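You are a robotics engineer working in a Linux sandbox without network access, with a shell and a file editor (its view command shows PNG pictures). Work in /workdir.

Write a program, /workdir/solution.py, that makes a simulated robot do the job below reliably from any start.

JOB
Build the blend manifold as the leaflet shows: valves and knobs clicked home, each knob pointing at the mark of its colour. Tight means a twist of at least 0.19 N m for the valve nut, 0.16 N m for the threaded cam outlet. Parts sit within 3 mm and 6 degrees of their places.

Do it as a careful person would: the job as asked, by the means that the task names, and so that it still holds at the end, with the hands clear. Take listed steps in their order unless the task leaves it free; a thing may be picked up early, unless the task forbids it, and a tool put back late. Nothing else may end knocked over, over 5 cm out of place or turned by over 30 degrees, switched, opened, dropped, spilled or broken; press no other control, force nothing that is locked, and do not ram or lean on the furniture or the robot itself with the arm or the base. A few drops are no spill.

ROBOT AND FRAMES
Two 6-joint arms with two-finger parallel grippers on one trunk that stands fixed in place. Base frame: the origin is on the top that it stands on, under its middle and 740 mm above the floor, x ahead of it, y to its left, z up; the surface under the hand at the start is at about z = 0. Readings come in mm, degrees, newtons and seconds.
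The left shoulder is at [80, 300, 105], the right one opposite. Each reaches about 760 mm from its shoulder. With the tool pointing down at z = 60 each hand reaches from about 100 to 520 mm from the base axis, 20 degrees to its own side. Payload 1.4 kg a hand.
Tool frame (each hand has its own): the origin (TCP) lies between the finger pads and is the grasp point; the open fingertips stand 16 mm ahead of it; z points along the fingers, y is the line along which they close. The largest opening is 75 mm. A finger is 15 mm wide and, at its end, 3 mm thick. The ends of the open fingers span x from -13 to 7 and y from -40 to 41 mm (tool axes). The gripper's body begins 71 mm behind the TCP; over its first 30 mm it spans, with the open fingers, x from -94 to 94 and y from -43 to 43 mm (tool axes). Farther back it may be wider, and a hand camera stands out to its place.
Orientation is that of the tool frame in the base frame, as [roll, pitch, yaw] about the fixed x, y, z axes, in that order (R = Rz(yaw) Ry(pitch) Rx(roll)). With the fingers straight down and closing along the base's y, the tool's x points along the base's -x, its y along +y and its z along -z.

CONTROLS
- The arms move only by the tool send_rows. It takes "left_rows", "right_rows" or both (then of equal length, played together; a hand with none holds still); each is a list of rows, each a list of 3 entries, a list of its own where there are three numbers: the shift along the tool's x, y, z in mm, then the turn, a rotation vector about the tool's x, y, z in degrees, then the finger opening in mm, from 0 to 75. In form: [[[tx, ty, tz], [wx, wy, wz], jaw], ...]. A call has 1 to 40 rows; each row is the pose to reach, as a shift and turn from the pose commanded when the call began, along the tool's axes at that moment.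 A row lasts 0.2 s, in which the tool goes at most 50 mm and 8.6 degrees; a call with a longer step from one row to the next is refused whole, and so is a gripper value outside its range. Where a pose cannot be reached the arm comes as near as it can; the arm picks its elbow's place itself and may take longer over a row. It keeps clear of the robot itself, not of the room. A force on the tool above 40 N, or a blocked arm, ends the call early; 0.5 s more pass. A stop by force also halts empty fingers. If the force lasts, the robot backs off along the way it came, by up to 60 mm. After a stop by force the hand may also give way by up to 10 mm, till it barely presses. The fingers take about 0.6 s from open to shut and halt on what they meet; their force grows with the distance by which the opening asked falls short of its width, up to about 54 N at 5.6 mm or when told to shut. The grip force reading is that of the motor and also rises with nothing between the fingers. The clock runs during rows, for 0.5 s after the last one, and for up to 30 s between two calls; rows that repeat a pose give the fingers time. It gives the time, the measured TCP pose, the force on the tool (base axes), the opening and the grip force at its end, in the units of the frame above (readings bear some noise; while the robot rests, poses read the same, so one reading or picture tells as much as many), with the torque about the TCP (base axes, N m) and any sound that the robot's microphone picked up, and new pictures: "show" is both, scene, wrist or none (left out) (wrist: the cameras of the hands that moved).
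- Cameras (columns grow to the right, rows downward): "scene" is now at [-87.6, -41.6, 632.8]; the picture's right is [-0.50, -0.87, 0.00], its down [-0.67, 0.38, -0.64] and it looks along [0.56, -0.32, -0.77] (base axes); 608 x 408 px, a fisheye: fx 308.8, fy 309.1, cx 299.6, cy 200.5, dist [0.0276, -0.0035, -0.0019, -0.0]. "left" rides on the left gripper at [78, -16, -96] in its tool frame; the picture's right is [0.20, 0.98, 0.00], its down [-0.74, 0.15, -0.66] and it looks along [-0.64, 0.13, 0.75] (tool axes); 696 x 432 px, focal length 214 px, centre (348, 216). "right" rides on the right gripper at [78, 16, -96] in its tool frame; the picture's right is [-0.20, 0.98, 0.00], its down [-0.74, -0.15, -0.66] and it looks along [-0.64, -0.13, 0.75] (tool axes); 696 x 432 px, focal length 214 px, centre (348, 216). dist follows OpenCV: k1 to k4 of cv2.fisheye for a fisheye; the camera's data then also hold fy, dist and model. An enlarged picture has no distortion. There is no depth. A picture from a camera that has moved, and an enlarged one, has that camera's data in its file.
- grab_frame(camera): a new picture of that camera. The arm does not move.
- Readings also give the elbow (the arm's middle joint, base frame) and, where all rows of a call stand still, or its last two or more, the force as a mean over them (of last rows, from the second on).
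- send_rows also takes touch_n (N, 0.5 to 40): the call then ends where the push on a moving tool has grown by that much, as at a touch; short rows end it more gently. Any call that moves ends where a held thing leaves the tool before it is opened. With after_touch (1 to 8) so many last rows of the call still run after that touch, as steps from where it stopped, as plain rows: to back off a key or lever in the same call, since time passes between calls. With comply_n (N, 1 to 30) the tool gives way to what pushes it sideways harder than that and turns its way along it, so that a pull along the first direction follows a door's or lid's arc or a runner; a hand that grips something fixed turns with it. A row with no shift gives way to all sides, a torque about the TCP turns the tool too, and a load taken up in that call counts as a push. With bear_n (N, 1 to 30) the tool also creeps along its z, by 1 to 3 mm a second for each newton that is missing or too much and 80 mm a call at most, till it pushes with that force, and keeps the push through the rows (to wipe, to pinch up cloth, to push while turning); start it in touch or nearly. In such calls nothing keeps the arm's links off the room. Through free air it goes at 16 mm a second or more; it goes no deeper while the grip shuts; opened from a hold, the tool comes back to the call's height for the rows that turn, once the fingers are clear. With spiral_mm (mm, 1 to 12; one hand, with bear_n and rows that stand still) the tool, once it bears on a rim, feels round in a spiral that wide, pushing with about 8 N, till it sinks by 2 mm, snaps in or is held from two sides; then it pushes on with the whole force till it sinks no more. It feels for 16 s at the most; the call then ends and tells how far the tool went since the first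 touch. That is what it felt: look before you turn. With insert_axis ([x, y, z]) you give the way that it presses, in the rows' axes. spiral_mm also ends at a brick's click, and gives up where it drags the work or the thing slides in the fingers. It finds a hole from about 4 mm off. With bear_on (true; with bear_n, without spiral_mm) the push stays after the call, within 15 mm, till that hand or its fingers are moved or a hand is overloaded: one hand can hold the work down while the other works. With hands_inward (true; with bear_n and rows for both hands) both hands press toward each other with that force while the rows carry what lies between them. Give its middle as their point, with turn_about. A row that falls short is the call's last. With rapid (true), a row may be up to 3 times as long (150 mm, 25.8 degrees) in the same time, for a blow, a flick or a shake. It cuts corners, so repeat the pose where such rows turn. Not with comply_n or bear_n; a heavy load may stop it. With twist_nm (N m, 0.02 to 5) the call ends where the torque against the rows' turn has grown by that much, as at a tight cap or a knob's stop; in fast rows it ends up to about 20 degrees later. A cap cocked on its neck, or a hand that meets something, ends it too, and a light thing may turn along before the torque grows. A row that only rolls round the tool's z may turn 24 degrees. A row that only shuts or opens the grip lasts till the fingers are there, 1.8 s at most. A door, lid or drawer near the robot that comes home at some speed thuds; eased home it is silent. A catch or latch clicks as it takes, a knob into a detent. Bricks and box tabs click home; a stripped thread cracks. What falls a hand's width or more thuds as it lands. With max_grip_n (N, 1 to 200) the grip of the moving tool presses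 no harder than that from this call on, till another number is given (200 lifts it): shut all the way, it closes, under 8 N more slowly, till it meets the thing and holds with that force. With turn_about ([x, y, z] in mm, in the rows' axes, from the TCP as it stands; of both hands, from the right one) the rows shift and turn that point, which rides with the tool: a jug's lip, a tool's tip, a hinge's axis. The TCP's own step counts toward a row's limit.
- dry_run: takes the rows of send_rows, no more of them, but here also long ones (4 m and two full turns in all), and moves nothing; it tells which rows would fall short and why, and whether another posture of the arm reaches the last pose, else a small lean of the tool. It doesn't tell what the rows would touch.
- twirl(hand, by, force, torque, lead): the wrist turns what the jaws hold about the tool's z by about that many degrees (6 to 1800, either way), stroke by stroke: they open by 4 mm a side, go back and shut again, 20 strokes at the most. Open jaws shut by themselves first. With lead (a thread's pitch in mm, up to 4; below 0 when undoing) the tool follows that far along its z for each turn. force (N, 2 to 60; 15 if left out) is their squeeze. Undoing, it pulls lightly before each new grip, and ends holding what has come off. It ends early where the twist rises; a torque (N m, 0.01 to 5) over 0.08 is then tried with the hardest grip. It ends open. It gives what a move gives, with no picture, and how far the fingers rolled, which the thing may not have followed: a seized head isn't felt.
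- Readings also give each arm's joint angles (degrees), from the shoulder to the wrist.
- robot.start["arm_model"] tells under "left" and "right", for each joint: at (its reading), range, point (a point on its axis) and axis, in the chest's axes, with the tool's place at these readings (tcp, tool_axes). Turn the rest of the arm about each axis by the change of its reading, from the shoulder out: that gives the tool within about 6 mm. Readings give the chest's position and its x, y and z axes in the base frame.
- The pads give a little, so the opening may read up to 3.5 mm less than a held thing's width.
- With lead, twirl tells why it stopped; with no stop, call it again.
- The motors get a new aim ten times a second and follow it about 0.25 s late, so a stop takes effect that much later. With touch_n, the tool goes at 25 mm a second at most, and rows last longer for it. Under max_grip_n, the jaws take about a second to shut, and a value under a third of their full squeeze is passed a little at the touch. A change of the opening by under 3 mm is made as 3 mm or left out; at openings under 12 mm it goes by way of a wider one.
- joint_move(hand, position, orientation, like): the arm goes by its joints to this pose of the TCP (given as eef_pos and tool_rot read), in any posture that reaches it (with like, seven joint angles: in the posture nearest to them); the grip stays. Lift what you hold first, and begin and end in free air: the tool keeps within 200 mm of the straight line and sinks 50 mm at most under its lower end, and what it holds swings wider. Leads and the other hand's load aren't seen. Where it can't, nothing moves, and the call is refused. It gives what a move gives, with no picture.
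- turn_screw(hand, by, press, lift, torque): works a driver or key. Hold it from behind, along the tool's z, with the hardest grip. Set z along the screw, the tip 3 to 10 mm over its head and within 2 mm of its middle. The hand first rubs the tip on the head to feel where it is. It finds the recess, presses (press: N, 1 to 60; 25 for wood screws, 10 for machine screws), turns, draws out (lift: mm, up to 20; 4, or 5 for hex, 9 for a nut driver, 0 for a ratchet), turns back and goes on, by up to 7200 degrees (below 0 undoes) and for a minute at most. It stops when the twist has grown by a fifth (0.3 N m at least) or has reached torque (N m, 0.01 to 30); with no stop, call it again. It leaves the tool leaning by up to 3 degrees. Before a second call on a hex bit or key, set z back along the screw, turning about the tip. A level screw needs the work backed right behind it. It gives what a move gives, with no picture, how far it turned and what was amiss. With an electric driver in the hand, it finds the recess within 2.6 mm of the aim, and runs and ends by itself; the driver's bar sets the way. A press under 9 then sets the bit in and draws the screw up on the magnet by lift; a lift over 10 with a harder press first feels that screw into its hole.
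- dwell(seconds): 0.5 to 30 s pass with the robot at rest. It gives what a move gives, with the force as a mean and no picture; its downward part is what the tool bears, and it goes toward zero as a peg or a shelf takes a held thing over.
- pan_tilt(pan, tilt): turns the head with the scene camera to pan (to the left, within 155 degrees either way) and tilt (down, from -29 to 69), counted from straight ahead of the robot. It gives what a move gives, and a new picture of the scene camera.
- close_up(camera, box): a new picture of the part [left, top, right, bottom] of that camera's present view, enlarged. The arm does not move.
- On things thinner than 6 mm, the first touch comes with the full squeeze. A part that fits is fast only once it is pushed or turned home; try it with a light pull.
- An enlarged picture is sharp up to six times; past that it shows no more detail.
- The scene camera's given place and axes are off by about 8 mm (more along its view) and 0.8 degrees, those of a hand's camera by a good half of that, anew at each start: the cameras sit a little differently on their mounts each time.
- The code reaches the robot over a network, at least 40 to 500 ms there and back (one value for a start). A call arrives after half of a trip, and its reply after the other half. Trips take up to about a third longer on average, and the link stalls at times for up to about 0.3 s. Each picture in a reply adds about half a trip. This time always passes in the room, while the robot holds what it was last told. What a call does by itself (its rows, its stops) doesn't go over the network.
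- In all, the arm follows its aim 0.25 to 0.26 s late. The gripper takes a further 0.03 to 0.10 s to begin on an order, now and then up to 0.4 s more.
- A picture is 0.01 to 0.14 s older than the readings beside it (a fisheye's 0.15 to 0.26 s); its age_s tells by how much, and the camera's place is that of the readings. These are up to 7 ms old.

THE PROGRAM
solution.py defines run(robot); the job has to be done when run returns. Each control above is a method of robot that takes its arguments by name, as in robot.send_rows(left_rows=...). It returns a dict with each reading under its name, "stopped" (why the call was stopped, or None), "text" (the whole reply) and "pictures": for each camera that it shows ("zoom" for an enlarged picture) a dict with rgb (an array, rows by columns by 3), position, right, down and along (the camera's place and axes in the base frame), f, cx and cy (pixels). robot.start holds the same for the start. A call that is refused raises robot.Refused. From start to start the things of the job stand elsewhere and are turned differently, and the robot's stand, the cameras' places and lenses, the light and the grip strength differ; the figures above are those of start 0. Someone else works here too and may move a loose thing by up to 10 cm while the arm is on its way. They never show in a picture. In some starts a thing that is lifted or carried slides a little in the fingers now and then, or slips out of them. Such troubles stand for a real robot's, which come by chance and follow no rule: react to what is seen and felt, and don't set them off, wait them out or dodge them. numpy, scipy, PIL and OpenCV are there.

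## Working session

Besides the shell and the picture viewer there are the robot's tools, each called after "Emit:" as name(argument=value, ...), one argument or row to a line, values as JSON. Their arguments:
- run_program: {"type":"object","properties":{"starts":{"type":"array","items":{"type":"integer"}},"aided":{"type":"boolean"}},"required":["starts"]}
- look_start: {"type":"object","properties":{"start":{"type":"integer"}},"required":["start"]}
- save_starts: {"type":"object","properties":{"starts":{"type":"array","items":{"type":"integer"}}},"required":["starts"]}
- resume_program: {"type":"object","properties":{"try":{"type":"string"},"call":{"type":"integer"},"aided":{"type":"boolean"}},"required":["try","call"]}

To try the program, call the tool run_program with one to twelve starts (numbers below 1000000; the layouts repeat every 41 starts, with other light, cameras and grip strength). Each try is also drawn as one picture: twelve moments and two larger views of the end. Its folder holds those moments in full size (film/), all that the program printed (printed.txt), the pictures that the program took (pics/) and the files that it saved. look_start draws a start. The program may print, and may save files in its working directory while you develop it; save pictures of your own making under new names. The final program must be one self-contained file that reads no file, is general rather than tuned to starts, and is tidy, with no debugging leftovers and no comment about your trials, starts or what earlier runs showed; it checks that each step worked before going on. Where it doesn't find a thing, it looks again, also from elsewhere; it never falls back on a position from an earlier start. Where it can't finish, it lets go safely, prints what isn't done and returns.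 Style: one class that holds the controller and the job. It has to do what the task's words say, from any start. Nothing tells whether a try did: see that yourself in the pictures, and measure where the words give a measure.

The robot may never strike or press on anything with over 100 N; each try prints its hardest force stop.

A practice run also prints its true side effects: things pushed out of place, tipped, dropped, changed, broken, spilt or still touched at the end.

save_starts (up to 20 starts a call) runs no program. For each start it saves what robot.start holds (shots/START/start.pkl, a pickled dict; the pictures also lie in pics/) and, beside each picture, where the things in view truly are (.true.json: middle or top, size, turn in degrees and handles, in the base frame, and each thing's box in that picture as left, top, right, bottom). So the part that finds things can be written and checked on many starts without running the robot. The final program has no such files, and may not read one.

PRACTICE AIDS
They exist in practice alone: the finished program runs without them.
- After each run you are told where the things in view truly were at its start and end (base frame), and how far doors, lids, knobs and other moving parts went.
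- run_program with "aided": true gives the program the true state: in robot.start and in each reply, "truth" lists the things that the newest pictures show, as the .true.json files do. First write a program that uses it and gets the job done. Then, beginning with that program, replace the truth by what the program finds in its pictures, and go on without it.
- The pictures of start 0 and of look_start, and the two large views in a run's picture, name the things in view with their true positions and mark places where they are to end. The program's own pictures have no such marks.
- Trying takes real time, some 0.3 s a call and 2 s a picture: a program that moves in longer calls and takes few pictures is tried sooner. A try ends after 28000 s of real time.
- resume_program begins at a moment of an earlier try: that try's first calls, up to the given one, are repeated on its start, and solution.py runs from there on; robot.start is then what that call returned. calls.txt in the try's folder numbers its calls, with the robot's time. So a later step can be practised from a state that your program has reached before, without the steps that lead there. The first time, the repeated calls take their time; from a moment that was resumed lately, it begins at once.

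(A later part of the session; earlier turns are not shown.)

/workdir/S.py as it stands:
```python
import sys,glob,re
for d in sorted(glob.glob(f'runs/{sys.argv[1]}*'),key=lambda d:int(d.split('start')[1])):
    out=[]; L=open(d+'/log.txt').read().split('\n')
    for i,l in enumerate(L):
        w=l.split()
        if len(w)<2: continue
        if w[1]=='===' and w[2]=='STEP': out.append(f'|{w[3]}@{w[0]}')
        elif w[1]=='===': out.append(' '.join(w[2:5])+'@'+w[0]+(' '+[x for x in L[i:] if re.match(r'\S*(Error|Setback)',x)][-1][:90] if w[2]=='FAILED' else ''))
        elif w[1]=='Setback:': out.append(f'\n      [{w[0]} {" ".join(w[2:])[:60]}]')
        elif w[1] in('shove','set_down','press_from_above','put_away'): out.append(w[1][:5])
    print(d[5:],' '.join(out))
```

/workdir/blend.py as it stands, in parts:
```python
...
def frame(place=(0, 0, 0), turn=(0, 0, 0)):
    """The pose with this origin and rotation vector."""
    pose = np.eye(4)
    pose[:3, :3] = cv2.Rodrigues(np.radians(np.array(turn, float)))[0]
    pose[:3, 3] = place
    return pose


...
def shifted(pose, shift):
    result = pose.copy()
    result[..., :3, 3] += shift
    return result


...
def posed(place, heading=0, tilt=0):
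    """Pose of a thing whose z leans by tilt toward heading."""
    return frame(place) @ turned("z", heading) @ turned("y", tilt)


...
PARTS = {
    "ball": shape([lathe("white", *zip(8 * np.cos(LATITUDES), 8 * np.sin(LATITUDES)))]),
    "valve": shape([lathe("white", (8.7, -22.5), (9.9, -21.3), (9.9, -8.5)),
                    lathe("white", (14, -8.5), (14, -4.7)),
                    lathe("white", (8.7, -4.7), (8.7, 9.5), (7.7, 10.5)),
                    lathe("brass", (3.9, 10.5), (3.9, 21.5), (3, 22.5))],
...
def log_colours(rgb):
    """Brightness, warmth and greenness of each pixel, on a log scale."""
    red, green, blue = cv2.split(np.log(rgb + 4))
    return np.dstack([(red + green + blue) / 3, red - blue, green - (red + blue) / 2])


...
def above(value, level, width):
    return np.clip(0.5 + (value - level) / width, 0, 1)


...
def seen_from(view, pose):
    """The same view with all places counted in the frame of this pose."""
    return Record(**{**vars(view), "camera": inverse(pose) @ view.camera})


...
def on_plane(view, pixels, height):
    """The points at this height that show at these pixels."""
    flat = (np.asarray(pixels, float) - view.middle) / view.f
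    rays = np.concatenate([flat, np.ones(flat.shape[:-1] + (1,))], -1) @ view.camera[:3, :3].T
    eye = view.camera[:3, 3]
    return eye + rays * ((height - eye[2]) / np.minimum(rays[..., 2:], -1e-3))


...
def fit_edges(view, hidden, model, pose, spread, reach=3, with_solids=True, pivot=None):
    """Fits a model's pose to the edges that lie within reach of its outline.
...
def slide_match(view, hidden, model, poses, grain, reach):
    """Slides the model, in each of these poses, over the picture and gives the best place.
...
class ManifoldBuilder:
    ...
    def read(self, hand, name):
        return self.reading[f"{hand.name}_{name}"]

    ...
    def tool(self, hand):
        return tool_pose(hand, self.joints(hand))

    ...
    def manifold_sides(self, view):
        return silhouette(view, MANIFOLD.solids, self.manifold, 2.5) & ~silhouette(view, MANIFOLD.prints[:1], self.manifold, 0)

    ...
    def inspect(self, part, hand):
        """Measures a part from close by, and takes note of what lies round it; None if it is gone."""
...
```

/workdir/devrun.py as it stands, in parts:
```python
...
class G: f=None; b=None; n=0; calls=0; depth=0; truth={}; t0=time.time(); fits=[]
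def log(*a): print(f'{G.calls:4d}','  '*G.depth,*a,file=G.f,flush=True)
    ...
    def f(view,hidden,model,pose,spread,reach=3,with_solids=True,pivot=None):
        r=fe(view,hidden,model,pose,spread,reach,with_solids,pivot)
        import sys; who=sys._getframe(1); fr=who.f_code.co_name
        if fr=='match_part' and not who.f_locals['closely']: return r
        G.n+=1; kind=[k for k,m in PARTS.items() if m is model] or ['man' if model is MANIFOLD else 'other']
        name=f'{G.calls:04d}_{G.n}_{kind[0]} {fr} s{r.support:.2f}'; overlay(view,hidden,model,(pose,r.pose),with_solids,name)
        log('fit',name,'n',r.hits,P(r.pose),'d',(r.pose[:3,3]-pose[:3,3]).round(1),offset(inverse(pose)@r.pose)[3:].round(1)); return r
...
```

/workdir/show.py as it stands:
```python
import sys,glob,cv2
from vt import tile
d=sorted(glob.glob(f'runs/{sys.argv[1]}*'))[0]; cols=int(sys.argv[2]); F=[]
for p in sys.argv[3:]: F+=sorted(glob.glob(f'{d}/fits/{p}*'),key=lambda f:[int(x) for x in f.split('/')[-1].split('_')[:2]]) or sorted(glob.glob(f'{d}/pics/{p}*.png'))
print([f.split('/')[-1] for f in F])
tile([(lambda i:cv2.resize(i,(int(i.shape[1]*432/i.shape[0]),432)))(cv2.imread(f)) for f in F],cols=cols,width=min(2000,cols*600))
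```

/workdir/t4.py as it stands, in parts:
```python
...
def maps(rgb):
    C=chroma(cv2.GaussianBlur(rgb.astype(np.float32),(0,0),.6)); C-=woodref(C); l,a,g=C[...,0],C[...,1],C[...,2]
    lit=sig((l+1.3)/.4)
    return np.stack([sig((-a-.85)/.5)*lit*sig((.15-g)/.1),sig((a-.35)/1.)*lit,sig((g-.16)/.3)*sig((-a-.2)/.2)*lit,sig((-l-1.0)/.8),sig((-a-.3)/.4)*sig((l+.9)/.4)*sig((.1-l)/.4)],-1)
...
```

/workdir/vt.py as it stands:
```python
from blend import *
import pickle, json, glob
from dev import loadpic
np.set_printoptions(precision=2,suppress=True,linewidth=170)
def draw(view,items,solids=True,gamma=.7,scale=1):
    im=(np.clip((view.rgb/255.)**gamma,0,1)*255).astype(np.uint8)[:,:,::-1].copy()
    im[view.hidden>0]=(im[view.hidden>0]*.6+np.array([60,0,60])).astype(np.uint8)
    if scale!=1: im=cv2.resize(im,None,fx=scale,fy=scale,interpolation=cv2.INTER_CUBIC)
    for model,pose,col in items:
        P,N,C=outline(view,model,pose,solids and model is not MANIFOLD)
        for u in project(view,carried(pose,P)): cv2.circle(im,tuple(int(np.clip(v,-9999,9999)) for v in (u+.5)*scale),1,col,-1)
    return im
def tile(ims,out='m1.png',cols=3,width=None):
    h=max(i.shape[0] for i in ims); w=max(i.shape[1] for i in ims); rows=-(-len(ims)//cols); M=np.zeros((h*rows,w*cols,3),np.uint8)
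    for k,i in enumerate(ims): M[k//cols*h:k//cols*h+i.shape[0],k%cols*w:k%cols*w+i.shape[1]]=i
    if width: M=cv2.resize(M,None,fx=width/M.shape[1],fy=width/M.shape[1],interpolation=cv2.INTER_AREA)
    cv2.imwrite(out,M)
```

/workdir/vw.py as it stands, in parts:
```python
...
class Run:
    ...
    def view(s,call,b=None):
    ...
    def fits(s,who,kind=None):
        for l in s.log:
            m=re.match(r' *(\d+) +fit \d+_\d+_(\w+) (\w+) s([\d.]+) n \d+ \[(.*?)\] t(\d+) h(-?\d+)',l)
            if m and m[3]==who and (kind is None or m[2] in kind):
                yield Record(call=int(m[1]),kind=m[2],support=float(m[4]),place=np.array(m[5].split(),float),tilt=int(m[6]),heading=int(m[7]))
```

```bash
cd /workdir && python S.py 047 | cut -c1-400; grep -v " fit \|  \. \|is_ball" runs/047_start14/log.txt | cut -c1-190 | head -120
```

```text
047_start14 |12@841 
      [911 the outlet is no longer where it was.] 
      [943 the hand does not get to its place.] 
      [953 the outlet is no longer where it was.] 
      [980 the outlet is no longer where it was.] FAILED Traceback (most@982 blend.Setback: a step has failed again and again
 841  === STEP 12 ('outlet', -110.2) t 1692.7 real 0
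 841  attempt 12
 841    bring outlet -110.20 None
 841      candidates outlet
 841       -> [{kind=outlet pose=[373.1 -56.8  14.5] t97 h-96}]
 841      plan {kind=outlet pose=[373.1 -56.8  14.5] t97 h-96} -110.20
 841       -> {hand=right hold=[-8.8 -0.  14.2] t110 h-0 stage=[400. 100.  14.] t96 h-90 cost=18.37}
 841      inspect {kind=outlet pose=[373.1 -56.8  14.5] t97 h-96} right
 841        go_and_look right [373.1 -56.8  14.5]
 843        observe {}
 843          sight_board {}
 843           loose 
 844         -> False
 844      candidates outlet
 848        observe {}
 848           loose 
 850        observe {}
 850           loose 
 852        observe {}
 852           loose 
 854        observe {}
 854           loose 
 856        observe {}
 856           loose 
 858        observe {}
 858           loose 
 860        observe {}
 860           loose 
 860        go_and_look right [ 398.7 -104.8    0. ] 15 250
 863        observe {}
 863          sight_board {}
 863           loose 
 863        go_and_look right [ 398.7 -304.8    0. ] 15 250
 865        observe {}
 865          sight_board {}
 865           loose 
 865        go_and_look right [ 483.9 -483.    -0. ] 15 250
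 867        observe {}
 867          sight_board {}
 867           loose outlet[ 121 -407  14]
 867       -> [{kind=outlet pose=[ 120.7 -406.9   13.8] t98 h45}]
 867      plan {kind=outlet pose=[ 120.7 -406.9   13.8] t98 h45} -110.20
 867       -> {hand=right hold=[ 7.9 -0.   9.6] t80 h-180 stage=[ 120. -600.   14.] t96 h180 cost=16.50}
 867      inspect {kind=outlet pose=[ 120.7 -406.9   13.8] t98 h45} right
 867        go_and_look right [ 120.7 -406.9   13.8]
 869        observe {}
 869          sight_board {}
 869           loose outlet[ 113 -408  13]
 870         -> False
 870      candidates outlet
 874        observe {}
 874           loose nut[ 120 -404  21]
 876        observe {}
 876           loose nut[ 120 -404  21]
 878        observe {}
 878           loose nut[ 120 -404  21]
 880        observe {}
 880           loose nut[ 120 -404  21]
 882        observe {}
 882           loose nut[ 120 -404  21]
 884        observe {}
 884           loose nut[ 120 -404  21]
 886        observe {}
 886           loose nut[ 120 -404  21]
 886        go_and_look right [ 398.7 -104.8    0. ] 15 250
 889        observe {}
 889          sight_board {}
 889           loose nut[ 120 -404  21]
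 889        go_and_look right [ 398.7 -304.8    0. ] 15 250
 891        observe {}
 891          sight_board {}
 891           loose nut[ 120 -404  21]
 891        go_and_look right [ 483.9 -483.    -0. ] 15 250
 893        observe {}
 893          sight_board {}
 893           loose nut[ 120 -404  21]
 893        go_and_look right [ 489.8 -343.2   -0. ] 15 250
 895        observe {}
 895          sight_board {}
 895           loose nut[ 120 -404  21]
 895        go_and_look right [ 495.7 -203.3    0. ] 15 250
 897        observe {}
 897          sight_board {}
 897           loose nut[ 120 -404  21] nut[379 115  9]
 897        go_and_look right [501.7 -63.4   0. ] 15 250
 899        observe {}
 899          sight_board {}
 899           loose nut[ 120 -404  21] nut[379 115  9]
 899        go_and_look right [ 298.7 -274.8   46. ] 15 250
 901        observe {}
 901          sight_board {}
 901           loose nut[ 120 -404  21] nut[379 115  9]
 901        go_and_look right [ 298.7 -134.8   46. ] 15 250
 903        observe {}
 903          sight_board {}
 903           loose outlet[ 122 -395  25]
 903       -> [{kind=outlet pose=[ 121.7 -394.8   25.1] t0 h0}]
 903      plan {kind=outlet pose=[ 121.7 -394.8   25.1] t0 h0} -110.20
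 903       -> {hand=right hold=[-1.5 -0.  19.3] t170 h-0 stage=None cost=1.32}
 903      inspect {kind=outlet pose=[ 121.7 -394.8   25.1] t0 h0} right
 903        go_and_look right [ 121.7 -394.8   25.1]
 905        observe {}
 905          sight_board {}
 905           loose outlet[ 113 -406  13]
 906         -> False
 906      candidates outlet
 906       -> [{kind=outlet pose=[ 113.5 -405.9   13.3] t96 h-139}]
 906      plan {kind=outlet pose=[ 113.5 -405.9   13.3] t96 h-139} -110.20
 906       -> {hand=right hold=[ 9. -0. 13.] t90 h-180 stage=[ 150. -550.   14.] t96 h45 cost=14.13}
 906      inspect {kind=outlet pose=[ 113.5 -405.9   13.3] t96 h-139} right
 906        go_and_look right [ 113.5 -405.9   13.3]
 908        observe {}
 908          sight_board {}
 908           loose outlet[ 113 -406  13] nut[ 281 -612  9]
 909         -> False
 909       -> {kind=outlet pose=[ 113.5 -405.9   12.8] t97 h-138}
 909      plan {kind=outlet pose=[ 113.5 -405.9   12.8] t97 h-138} -110.20
 909       -> {hand=right hold=[ 9. -0. 13.] t90 h-180 stage=[ 150. -590.   14.] t96 h180 cost=14.46}
 909      pick {kind=outlet pose=[ 113.5 -405.9   12.8] t97 h-138} right [ 9. -0. 13.] t90 h-180
 910        last_look {kind=outlet pose=[ 113.5 -405.9   12.8] t97 h-138} right [{kind=nut pose=[ 280.6 -612.     8.7] t180 h180}]
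```

```bash
cd /workdir && python show.py 047_start14 3 0867 0869 0870 0903 0906 0909 0911 0953 0980; grep -n "0870\|0906\|0909\|0911\|0953\|0980" runs/047_start14/log.txt | grep fit | cut -c1-170
```

```text
['0867_7_ball.jpg', '0867_8_valve.jpg', '0867_9_valve.jpg', '0867_10_nut.jpg', '0867_11_nut.jpg', '0867_12_outlet.jpg', '0870_13_nut.jpg', '0870_14_nut.jpg', '0870_15_outlet.jpg', '0903_43_outlet.jpg', '0903_44_nut.jpg', '0903_45_outlet.jpg', '0903_46_outlet.jpg', '0909_49_nut.jpg', '0909_50_outlet.jpg', '0911_51_outlet.jpg', '0953_67_outlet.jpg', '0980_75_outlet.jpg']
72: 870        fit 0870_13_nut match_part s0.35 n 23 [ 106.7 -401.3    9.1] t0 h-1 d [-0.4 -0.3  0.1] [ 0.   0.  -0.9]
73: 870        fit 0870_14_nut match_part s0.73 n 61 [ 119.7 -404.4   21.5] t86 h-48 d [0.8 0.8 0.5] [ 2.5 -3.9 -0.7]
74: 870        fit 0870_15_outlet match_part s0.40 n 52 [ 113.3 -406.4   14. ] t94 h31 d [-1.4 -1.3 -0. ] [-0.9 -2.4  0.3]
189: 909        fit 0909_49_nut match_part s0.63 n 57 [ 109.  -408.8   20.7] t96 h134 d [-0.2 -1.9 -0.3] [ 1.   6.1 -0.8]
190: 909        fit 0909_50_outlet match_part s0.87 n 97 [ 113.5 -405.9   12.8] t97 h-138 d [ 0.5 -0.1 -1.2] [ 3.   1.  -0.3]
199: 911          fit 0911_51_outlet last_look s0.15 n 19 [ 116.8 -406.5   12.4] t97 h-138 d [-0.5  0.  -0.3] [-0.5  0.1 -0.1]
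303: 953          fit 0953_67_outlet last_look s0.23 n 26 [ 116.3 -404.    13.3] t97 h-139 d [ 0.4 -0.3  0.6] [ 1.  -0.1  0.1]
360: 980          fit 0980_75_outlet last_look s0.27 n 34 [ 115.4 -407.5   12.2] t97 h-139 d [-1.6 -1.  -0.7] [ 0.1 -0.   0. ]
```

View /workdir/m1.png

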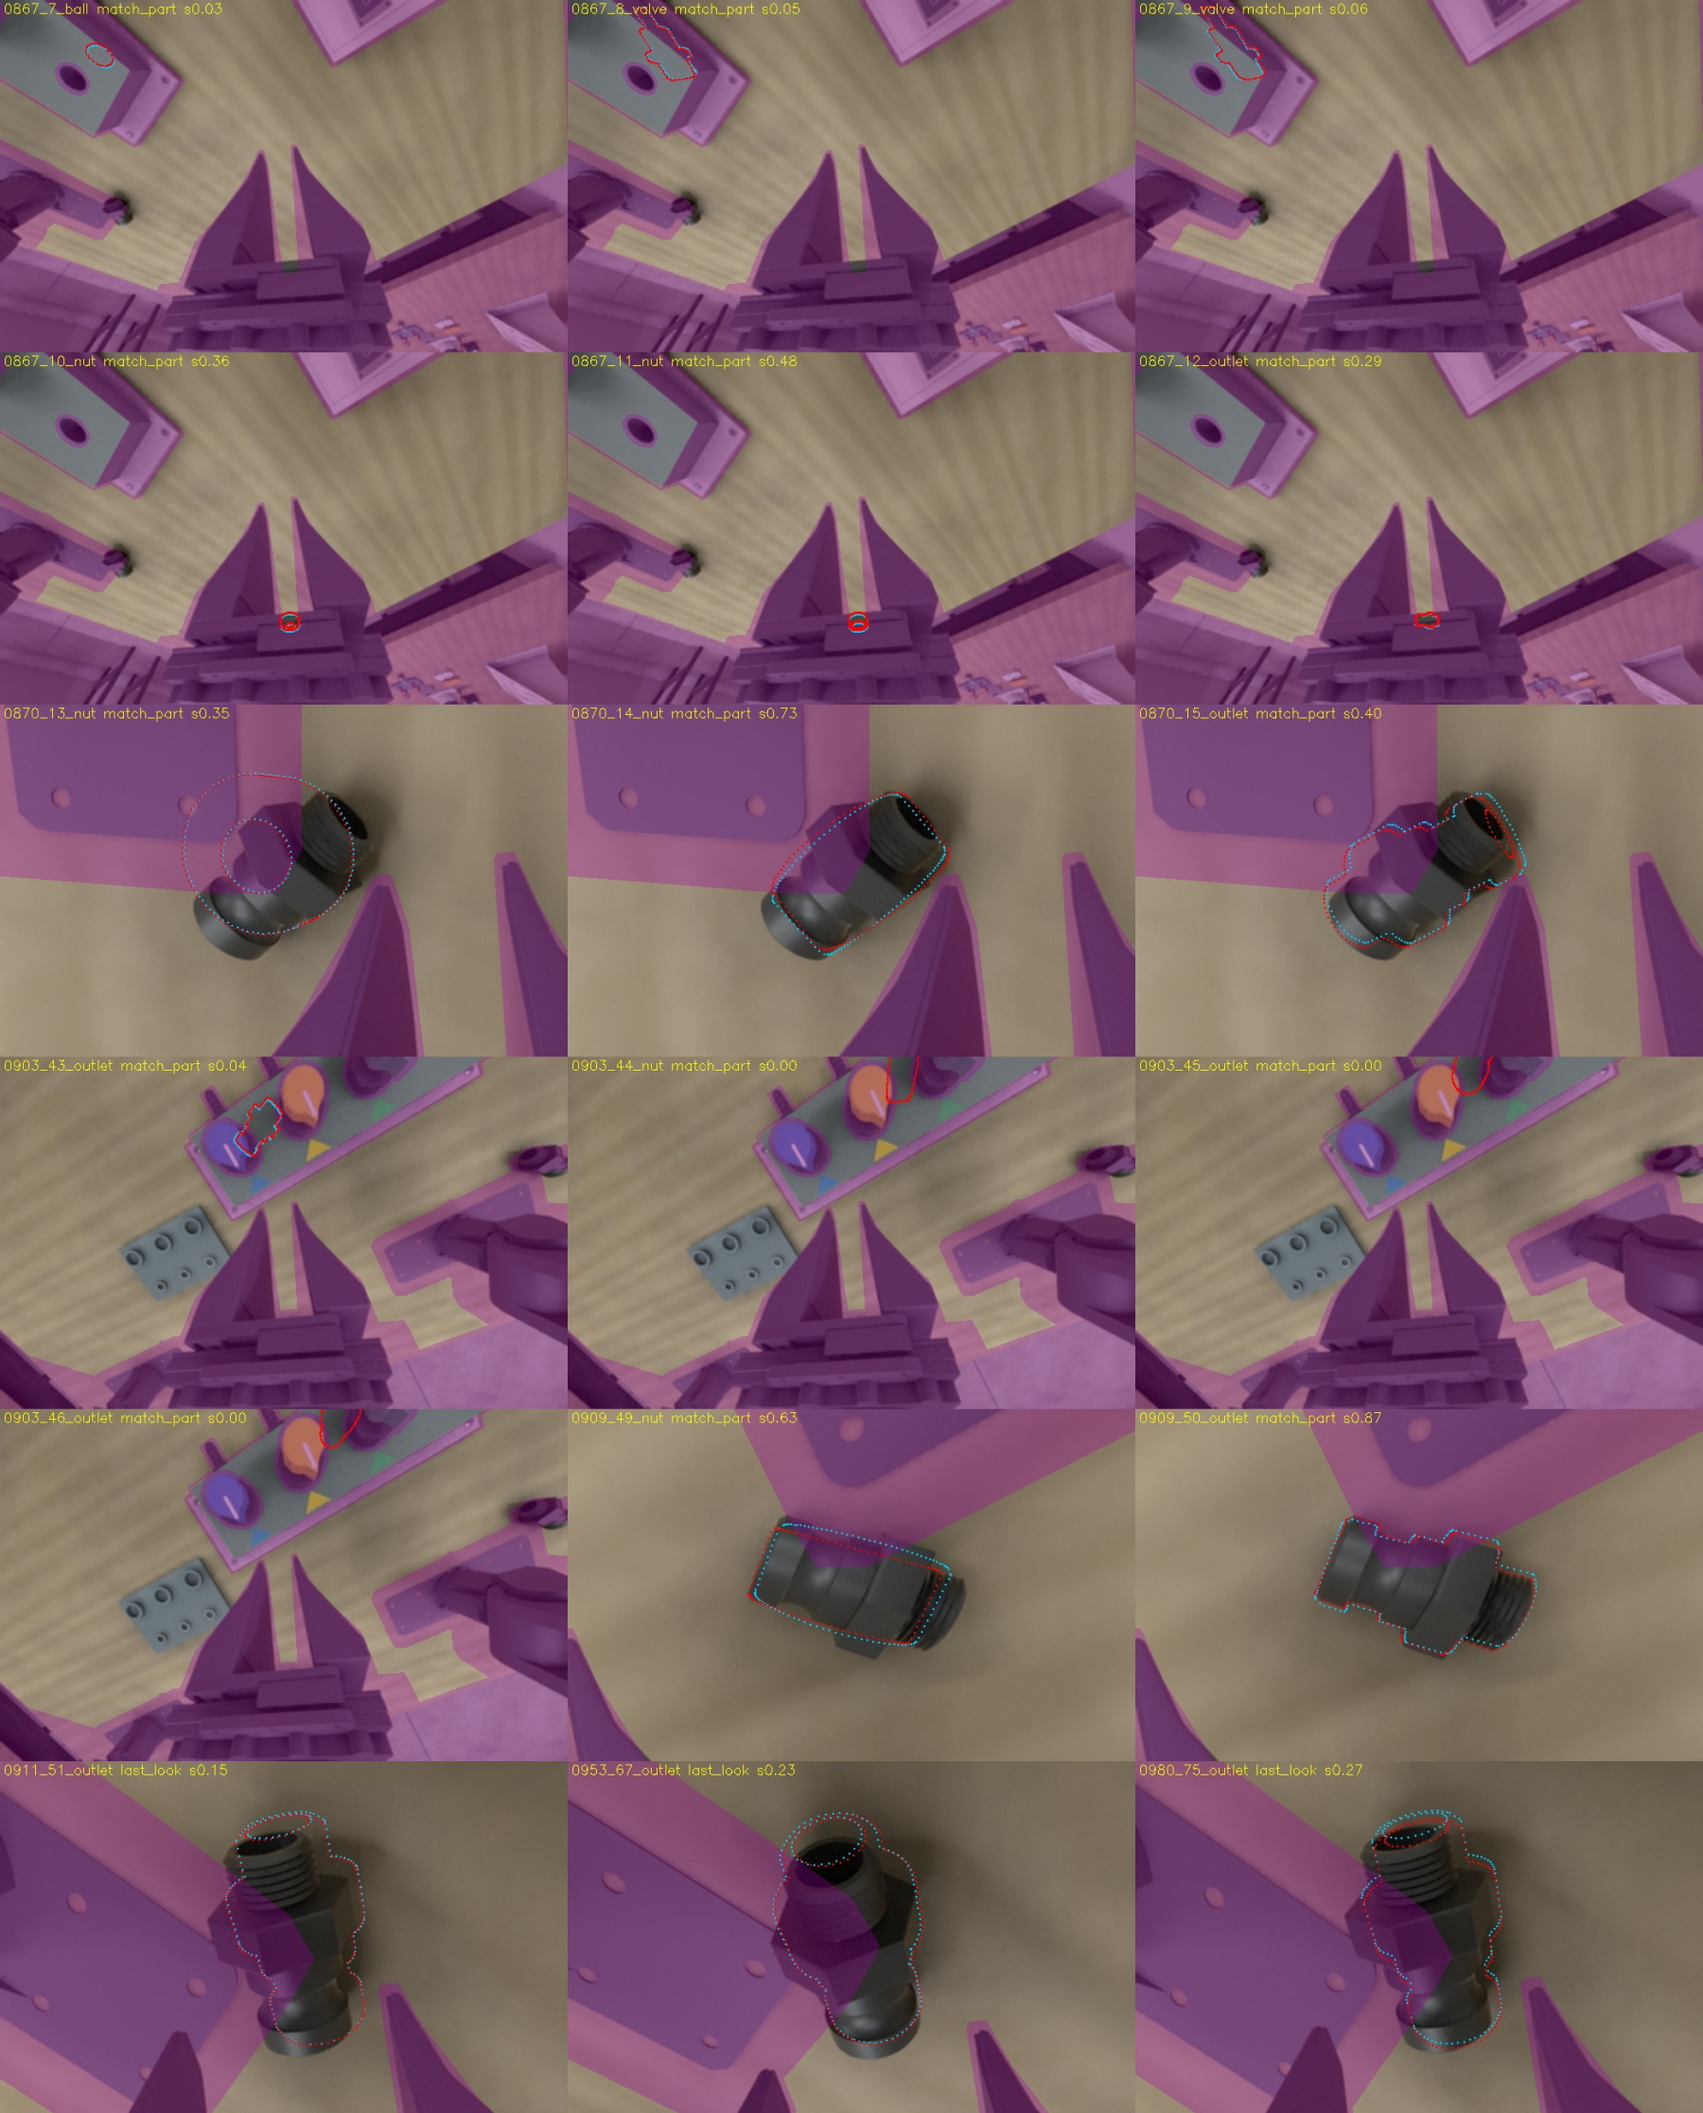

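```bash
cd /workdir && sed -n 1,94p p2.py; cat v1.py
```

```text
# ---------------------------------------------------------------- pictures

def log_colours(rgb):
    """Brightness, warmth and greenness of each pixel, on a log scale."""
    red, green, blue = cv2.split(np.log(rgb + 4))
    return np.dstack([(red + green + blue) / 3, red - blue, green - (red + blue) / 2])


def wood_colour(rgb):
    """The table's colour in a picture; all other colours are judged against it."""
    pixels = log_colours(cv2.blur(rgb.astype(np.float32), (3, 3)))[::3, ::3].reshape(-1, 3)
    light, warm, green = pixels.T
    pixels = pixels[(warm > 0.28) & (warm < 0.9) & (green > 0) & (green < 0.16) & (light > 3.8)]
    if len(pixels) < 800:
        return None
    return np.median(pixels[pixels[:, 1] > np.percentile(pixels[:, 1], 85) - 0.12], 0)


def above(value, level, width):
    return np.clip(0.5 + (value - level) / width, 0, 1)


def colour_maps(rgb, wood, blur):
    """How much each pixel looks like each material, from 0 to 1; brightness counts against the wood within blur pixels."""
    light, warm, green = cv2.split(log_colours(rgb) - wood.astype(np.float32))
    is_wood = ((abs(warm) < 0.1) & (abs(green) < 0.06)).astype(np.float32)
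    height, width = light.shape
    total, weight = (cv2.resize(cv2.GaussianBlur(cv2.resize(m, (width // 8, height // 8), interpolation=cv2.INTER_AREA),
                                                 (0, 0), blur / 8), (width, height)) for m in (light * is_wood, is_wood))
    light = light - total / (weight + 0.08)
    lit = above(light, -1.5, 0.4)
    plain = above(-abs(green + 0.04), -0.14, 0.1)
    black = above(-light - 1.5 * warm, 0.85, 0.4) * above(-light, 0.2, 0.2)
    return {
        "wood": above(-abs(warm), -0.17, 0.12) * plain * above(light, -0.9, 0.3),
        "white": above(-abs(warm + 0.36), -0.17, 0.12) * plain * above(light - 1.5 * np.maximum(-0.4 - warm, 0), -0.15, 0.3),
        "black": np.maximum(black * above(warm, -0.5, 0.12) * plain, above(-light, 1.15, 0.3)),
        "glossy black": above(-abs(warm + 0.36), -0.2, 0.12) * plain * above(-light, 0.05, 0.3) + above(-light, 0.65, 0.3) * plain,
        "hole": above(-light, 1.0, 0.8),
        "grey": above(-warm, 0.3, 0.4) * above(light, -0.95, 0.4) * above(-light, -0.15, 0.4) * above(warm, -0.9, 0.2),
        "brass": above(warm + 2 * green, 0.35, 0.4) * above(warm, 0.1, 0.2) * lit,
        "blue": above(-warm, 0.9, 0.4) * above(-green, -0.15, 0.1) * lit,
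        "yellow": above(warm + 2 * green, 0.9, 0.8) * above(green, 0.12, 0.1) * lit,
        "green": above(green, 0.17, 0.25) * above(-warm, 0.1, 0.2) * lit,
    }


def make_view(picture, camera, wood):
    """A picture with its camera's pose and its colour maps."""
    rgb = cv2.GaussianBlur(picture["rgb"].astype(np.float32), (0, 0), 0.8)
    return Record(rgb=rgb, maps=colour_maps(rgb, wood, 40 * picture["f"] / max(camera[2, 3], 150)), camera=camera, f=picture["f"],
                  middle=np.array([picture["cx"], picture["cy"]]) - 0.5)


def seen_from(view, pose):
    """The same view with all places counted in the frame of this pose."""
    return Record(**{**vars(view), "camera": inverse(pose) @ view.camera})


def given_camera(picture):
    pose = frame(picture["position"])
    pose[:3, :3] = Rotation.from_matrix(np.c_[picture["right"], picture["down"], picture["along"]]).as_matrix()
    return pose


def pixels_of(view, points):
    """Where points given in the camera's frame show in the picture."""
    return view.middle + view.f * points[..., :2] / np.maximum(points[..., 2:], 4)


def project(view, points):
    return pixels_of(view, carried(inverse(view.camera), points))


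def on_plane(view, pixels, height):
    """The points at this height that show at these pixels."""
    flat = (np.asarray(pixels, float) - view.middle) / view.f
    rays = np.concatenate([flat, np.ones(flat.shape[:-1] + (1,))], -1) @ view.camera[:3, :3].T
    eye = view.camera[:3, 3]
    return eye + rays * ((height - eye[2]) / np.minimum(rays[..., 2:], -1e-3))


def visible(pixels, hidden):
    height, width = hidden.shape
    inside = (pixels > 2).all(-1) & (pixels < (width - 3, height - 3)).all(-1)
    index = np.clip(pixels, 0, (width - 1, height - 1)).astype(int)
    return inside & ~hidden[index[..., 1], index[..., 0]]


def fill_hull(image, pixels, value):
    corners = cv2.convexHull((np.clip(pixels, -2e4, 2e4) * 16).astype(np.int32))
    cv2.fillConvexPoly(image, corners, value, cv2.LINE_8, 4)
from vw import *
r=Run(sys.argv[1]) if (sys:=__import__('sys')) else 0; ims=[]
for c in map(int,sys.argv[3:]):
    b,h,v=r.view(c); im=(np.clip((v.rgb/255.)**.7,0,1)*255).astype(np.uint8)[:,:,::-1].copy(); hid=b.clutter(v); im[hid]=(im[hid]*.7+np.array([50,0,50])).astype(np.uint8)
    ims.append(cv2.resize(im,(696,432))); m=v.maps[sys.argv[2]]; ims.append(cv2.resize(np.dstack([np.uint8(m.clip(0,1)*255)]*3),(696,432)))
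cv2.imwrite('m1.png',np.vstack([np.hstack(ims[i:i+2]) for i in range(0,len(ims),2)]))
```

```bash
cd /workdir && cat > t62.py <<'E'
from vw import *
import sys
R=Run('047_start14'); print(len(R.pics), len(glob.glob(R.d+'/pics/*_zoom.png')), sorted(R.pics)[:6], sorted(os.listdir(R.d+'/pics'))[:6])
E
python t62.py; python v1.py 047_start14 black 870 911 980
```

```text
63 45 [843, 844, 848, 850, 852, 854] ['1002_right.json', '1002_right.png', '1003_zoom.json', '1003_zoom.png', '1005_zoom.json', '1005_zoom.png']
```

View /workdir/m1.png

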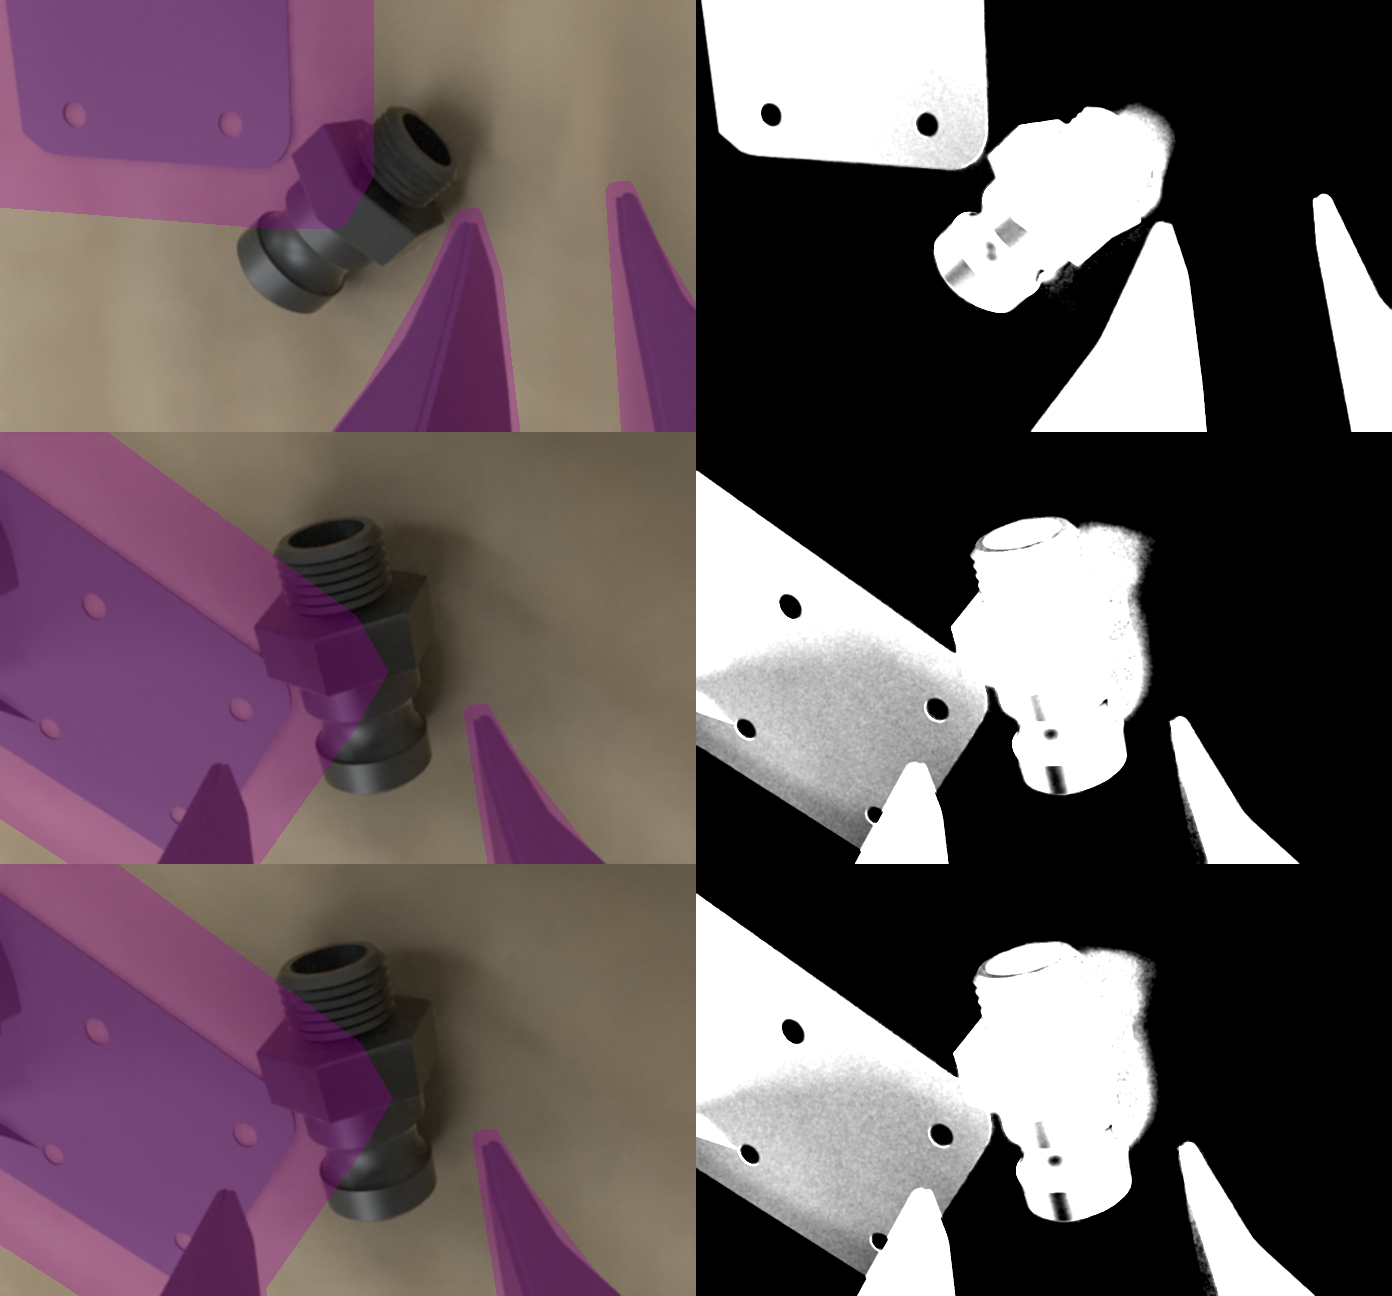

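```bash
cd /workdir && cat > t62.py <<'E'
from vw import *
R=Run('047_start14')
b,h,v=R.view(911); L=log_colours(v.rgb)-h.wood; print('wood',h.wood)
np.set_printoptions(precision=2)
for n,(x,y) in dict(shadow1=(420,120),shadow2=(435,200),shadow3=(445,250),shadow4=(400,130),table=(550,200),side=(425,190),side2=(400,200),thread=(350,150),cam=(380,300),hexa=(360,230),hexb=(290,200)).items():
    print(n,v.rgb[y-2:y+3,x-2:x+3].mean((0,1)),L[y-2:y+3,x-2:x+3].mean((0,1)),v.maps['black'][y,x])
im=np.uint8(np.clip((L[...,1]+0.6)/0.7,0,1)*255); im2=np.uint8(np.clip((L[...,0]+2.5)/2.5,0,1)*255)
L0=np.log(v.rgb+0.5); w=L0[...,0]-L0[...,2]-h.wood[1]; im3=np.uint8(np.clip((cv2.GaussianBlur(w,(0,0),1.5)+0.6)/0.7,0,1)*255)
cv2.imwrite('m1.png',np.hstack([im,im2,im3]))
E
python t62.py
```

```text
wood [4.5 0.4 0.1]
shadow1 [33.05 27.75 18.71] [-1.11  0.08  0.03] 1.0
shadow2 [31.91 26.85 18.24] [-1.14  0.07  0.03] 1.0
shadow3 [35.01 29.19 21.02] [-1.05  0.04 -0.  ] 0.9517229
shadow4 [30.34 25.3  16.99] [-1.19  0.08  0.03] 1.0
table [76.74 65.69 50.5 ] [-0.3  -0.02 -0.01] 0.0
side [28.51 23.3  14.75] [-1.27  0.14  0.04] 1.0
side2 [17.45 17.29 15.57] [-1.48 -0.32 -0.02] 1.0
thread [19.01 18.69 17.66] [-1.41 -0.35 -0.04] 1.0
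cam [20.23 20.16 18.88] [-1.34 -0.35 -0.04] 1.0
hexa [14.09 13.55 11.7 ] [-1.67 -0.27 -0.02] 1.0
hexb [20.41 17.89 13.75] [-1.46 -0.09 -0.01] 1.0
```

View /workdir/m1.png

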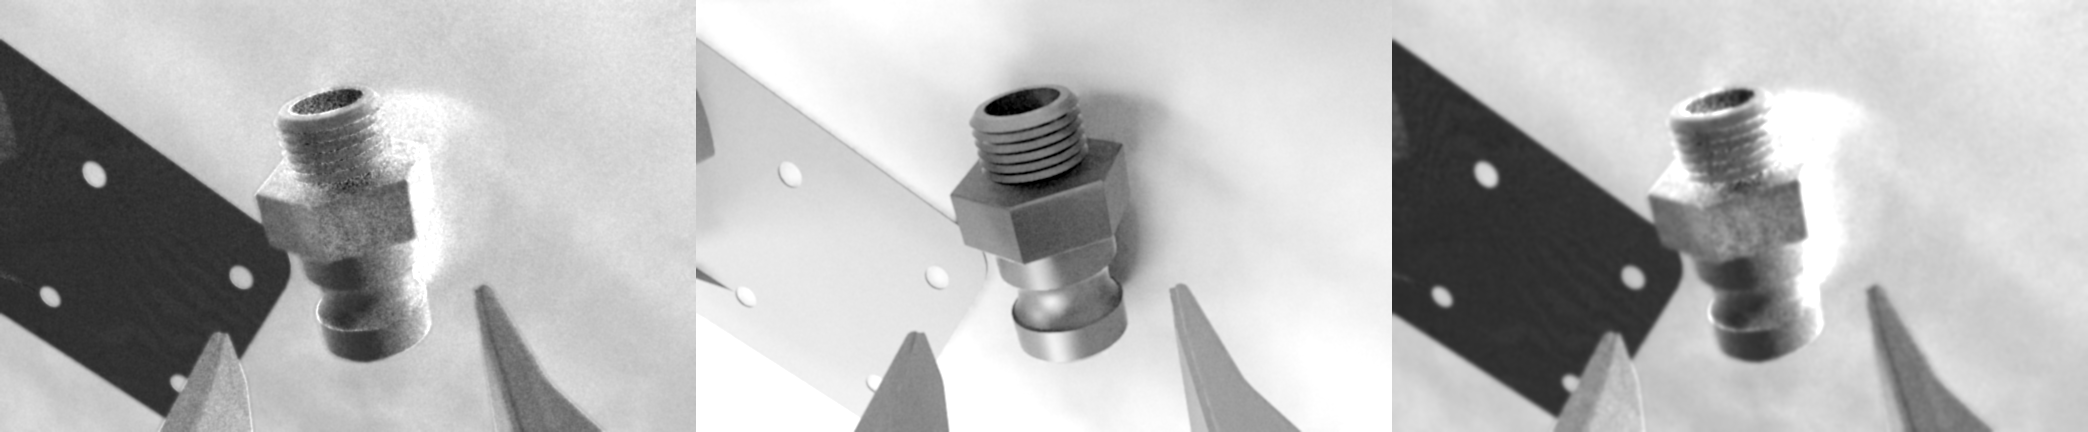

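```bash
cd /workdir && mkdir -p bak8 && cp p[0-9].py bak8/ && cat > t63.py <<'E'
from vw import *
import blend,sys
old=blend.colour_maps
import inspect
src=inspect.getsource(old)
def variant(expr):
    s=src.replace("above(-light, 0.65, 0.3) * plain",expr); assert s!=src; d=dict(vars(blend)); exec(s,d); return d['colour_maps']
V={'old':old,'k3':variant("above(-light - 3 * (warm + 0.05).clip(0), 0.65, 0.3) * plain"),'k2':variant("above(-light - 2 * (warm + 0.1).clip(0), 0.65, 0.3) * plain"),'k4':variant("above(-light - 4 * (warm + 0.1).clip(0), 0.65, 0.3) * plain")}
res=[]
for d in sorted(glob.glob('runs/043*'))+['runs/047_start14']:
    R=Run(d.split('/')[1])
    for F in list(R.fits('last_look',('nut','outlet')))+[f for f in R.fits('match_part',('outlet',)) if f.support>.75 and f.call in R.pics and 'zoom' in R.pics[f.call]]:
        pose=posed(F.place,F.heading,F.tilt); row=[]
        for name,fn in V.items():
            blend.colour_maps=fn
            b,h,v=R.view(F.call); model=PARTS[F.kind]; hidden=v.hidden|b.manifold_sides(v)
            m=slide_match(v,hidden,model,pose[None],1.25,14)
            sight,shift=(m.pose-v.camera)[:3,3],(m.pose-pose)[:3,3]
            shift-=sight*(shift@sight)/(sight@sight)*(1-sight[2]**2/(sight@sight))**2
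            fit=fit_edges(v,hidden,model,shifted(pose,shift),(2.5,2.5,2.5,.5,.5,2)); row+=[fit.support,m.likeness]
        res.append(row)
        if np.ptp(row[::2])>.08 or min(row[::2])<.6: print(d[5:],F.call,F.kind,np.round(row[::2],2).tolist(),np.round(row[1::2],2).tolist())
np.set_printoptions(precision=3); print(len(res),np.mean(res,0))
E
timeout 550 python t63.py
```

```text
043_start12 758 outlet [0.88, 0.73, 0.75, 0.75] [0.9300000071525574, 0.8899999856948853, 0.8899999856948853, 0.8899999856948853]
043_start13 736 outlet [0.82, 0.73, 0.73, 0.73] [0.8999999761581421, 0.8799999952316284, 0.8700000047683716, 0.8700000047683716]
043_start16 821 outlet [0.84, 0.77, 0.75, 0.73] [0.9100000262260437, 0.8700000047683716, 0.8700000047683716, 0.8700000047683716]
043_start6 749 outlet [0.92, 0.84, 0.84, 0.84] [0.9399999976158142, 0.8999999761581421, 0.8999999761581421, 0.8999999761581421]
047_start14 911 outlet [0.37, 0.82, 0.81, 0.82] [0.9100000262260437, 0.8799999952316284, 0.8700000047683716, 0.8700000047683716]
047_start14 953 outlet [0.7, 0.84, 0.83, 0.83] [0.9399999976158142, 0.8700000047683716, 0.8899999856948853, 0.8899999856948853]
047_start14 980 outlet [0.73, 0.86, 0.86, 0.86] [0.9300000071525574, 0.8899999856948853, 0.8899999856948853, 0.8899999856948853]
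27 [0.836 0.928 0.835 0.905 0.833 0.902 0.831 0.9  ]
```

```bash
cd /workdir && python - <<'E'
s=open('t63.py').read()
s=s.replace("list(R.fits('last_look',('nut','outlet')))","list(R.fits('last_look',('nut','outlet')))+list(R.fits('pick',('nut','outlet')))")
s=s.replace(""",'k2':variant("above(-light - 2 * (warm + 0.1).clip(0), 0.65, 0.3) * plain"),'k4':variant("above(-light - 4 * (warm + 0.1).clip(0), 0.65, 0.3) * plain")""",""",'k4z':variant("above(-light - 4 * warm.clip(0), 0.65, 0.3) * plain"),'k1':variant("above(-light - 1.5 * (warm + 0.1).clip(0), 0.65, 0.3) * plain")""")
s=s.replace(",np.round(row[1::2],2).tolist())",")")
open('t63.py','w').write(s)
E
timeout 570 python t63.py
```

```text
043_start12 758 outlet [0.88, 0.73, 0.74, 0.75]
043_start13 736 outlet [0.82, 0.73, 0.77, 0.75]
043_start14 389 nut [0.0, 0.0, 0.0, 0.0]
043_start14 516 nut [0.81, 0.71, 0.77, 0.72]
043_start14 1034 outlet [0.43, 0.44, 0.43, 0.44]
043_start14 1081 outlet [0.44, 0.47, 0.45, 0.44]
043_start16 823 outlet [0.64, 0.74, 0.74, 0.74]
043_start16 821 outlet [0.84, 0.77, 0.75, 0.76]
043_start17 565 nut [0.87, 0.76, 0.77, 0.77]
043_start17 748 outlet [0.62, 0.82, 0.83, 0.81]
043_start18 386 nut [0.07, 0.13, 0.1, 0.13]
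043_start20 769 outlet [0.82, 0.96, 0.96, 0.91]
043_start21 424 nut [0.85, 0.86, 0.92, 0.94]
043_start6 749 outlet [0.92, 0.84, 0.84, 0.84]
047_start14 911 outlet [0.37, 0.82, 0.84, 0.81]
047_start14 953 outlet [0.7, 0.84, 0.86, 0.85]
047_start14 980 outlet [0.73, 0.86, 0.88, 0.86]
80 [0.834 0.9   0.828 0.879 0.836 0.886 0.831 0.88 ]
```

```bash
cd /workdir && cat ed.py; cat > t62.py <<'E'
from vw import *
R=Run('047_start14'); ims=[]
for c in (867,897,908):
    b,h,v=R.view(c); im=(np.clip((v.rgb/255.)**.5,0,1)*255).astype(np.uint8)[:,:,::-1].copy(); m=v.fingers; e=m^cv2.erode(np.uint8(m),np.ones((3,3))).astype(bool); im[e]=(255,0,255)
    print(b.read(h,'width'),on_plane(seen_from(v,b.tool(h)@frame(turn=(0,90,0))),[(355,318),(355,325),(355,333)],7)@np.array([[0,0,-1],[0,1,0],[1,0,0]]))
    ims.append(cv2.resize(im[250:400,250:460],None,fx=3,fy=3))
cv2.imwrite('m1.png',np.hstack(ims))
E
python t62.py
```

```text
def sub(f,a,b):
    s=open(f).read(); assert s.count(a)==1,(f,a,s.count(a)); open(f,'w').write(s.replace(a,b))
22.4 [[  7.    7.  -63.3]
 [  7.    6.9 -65.3]
 [  7.    6.8 -67.5]]
22.4 [[  7.    7.  -63.3]
 [  7.    6.9 -65.3]
 [  7.    6.8 -67.5]]
22.4 [[  7.    7.  -63.3]
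 [  7.    6.9 -65.3]
 [  7.    6.8 -67.5]]
```

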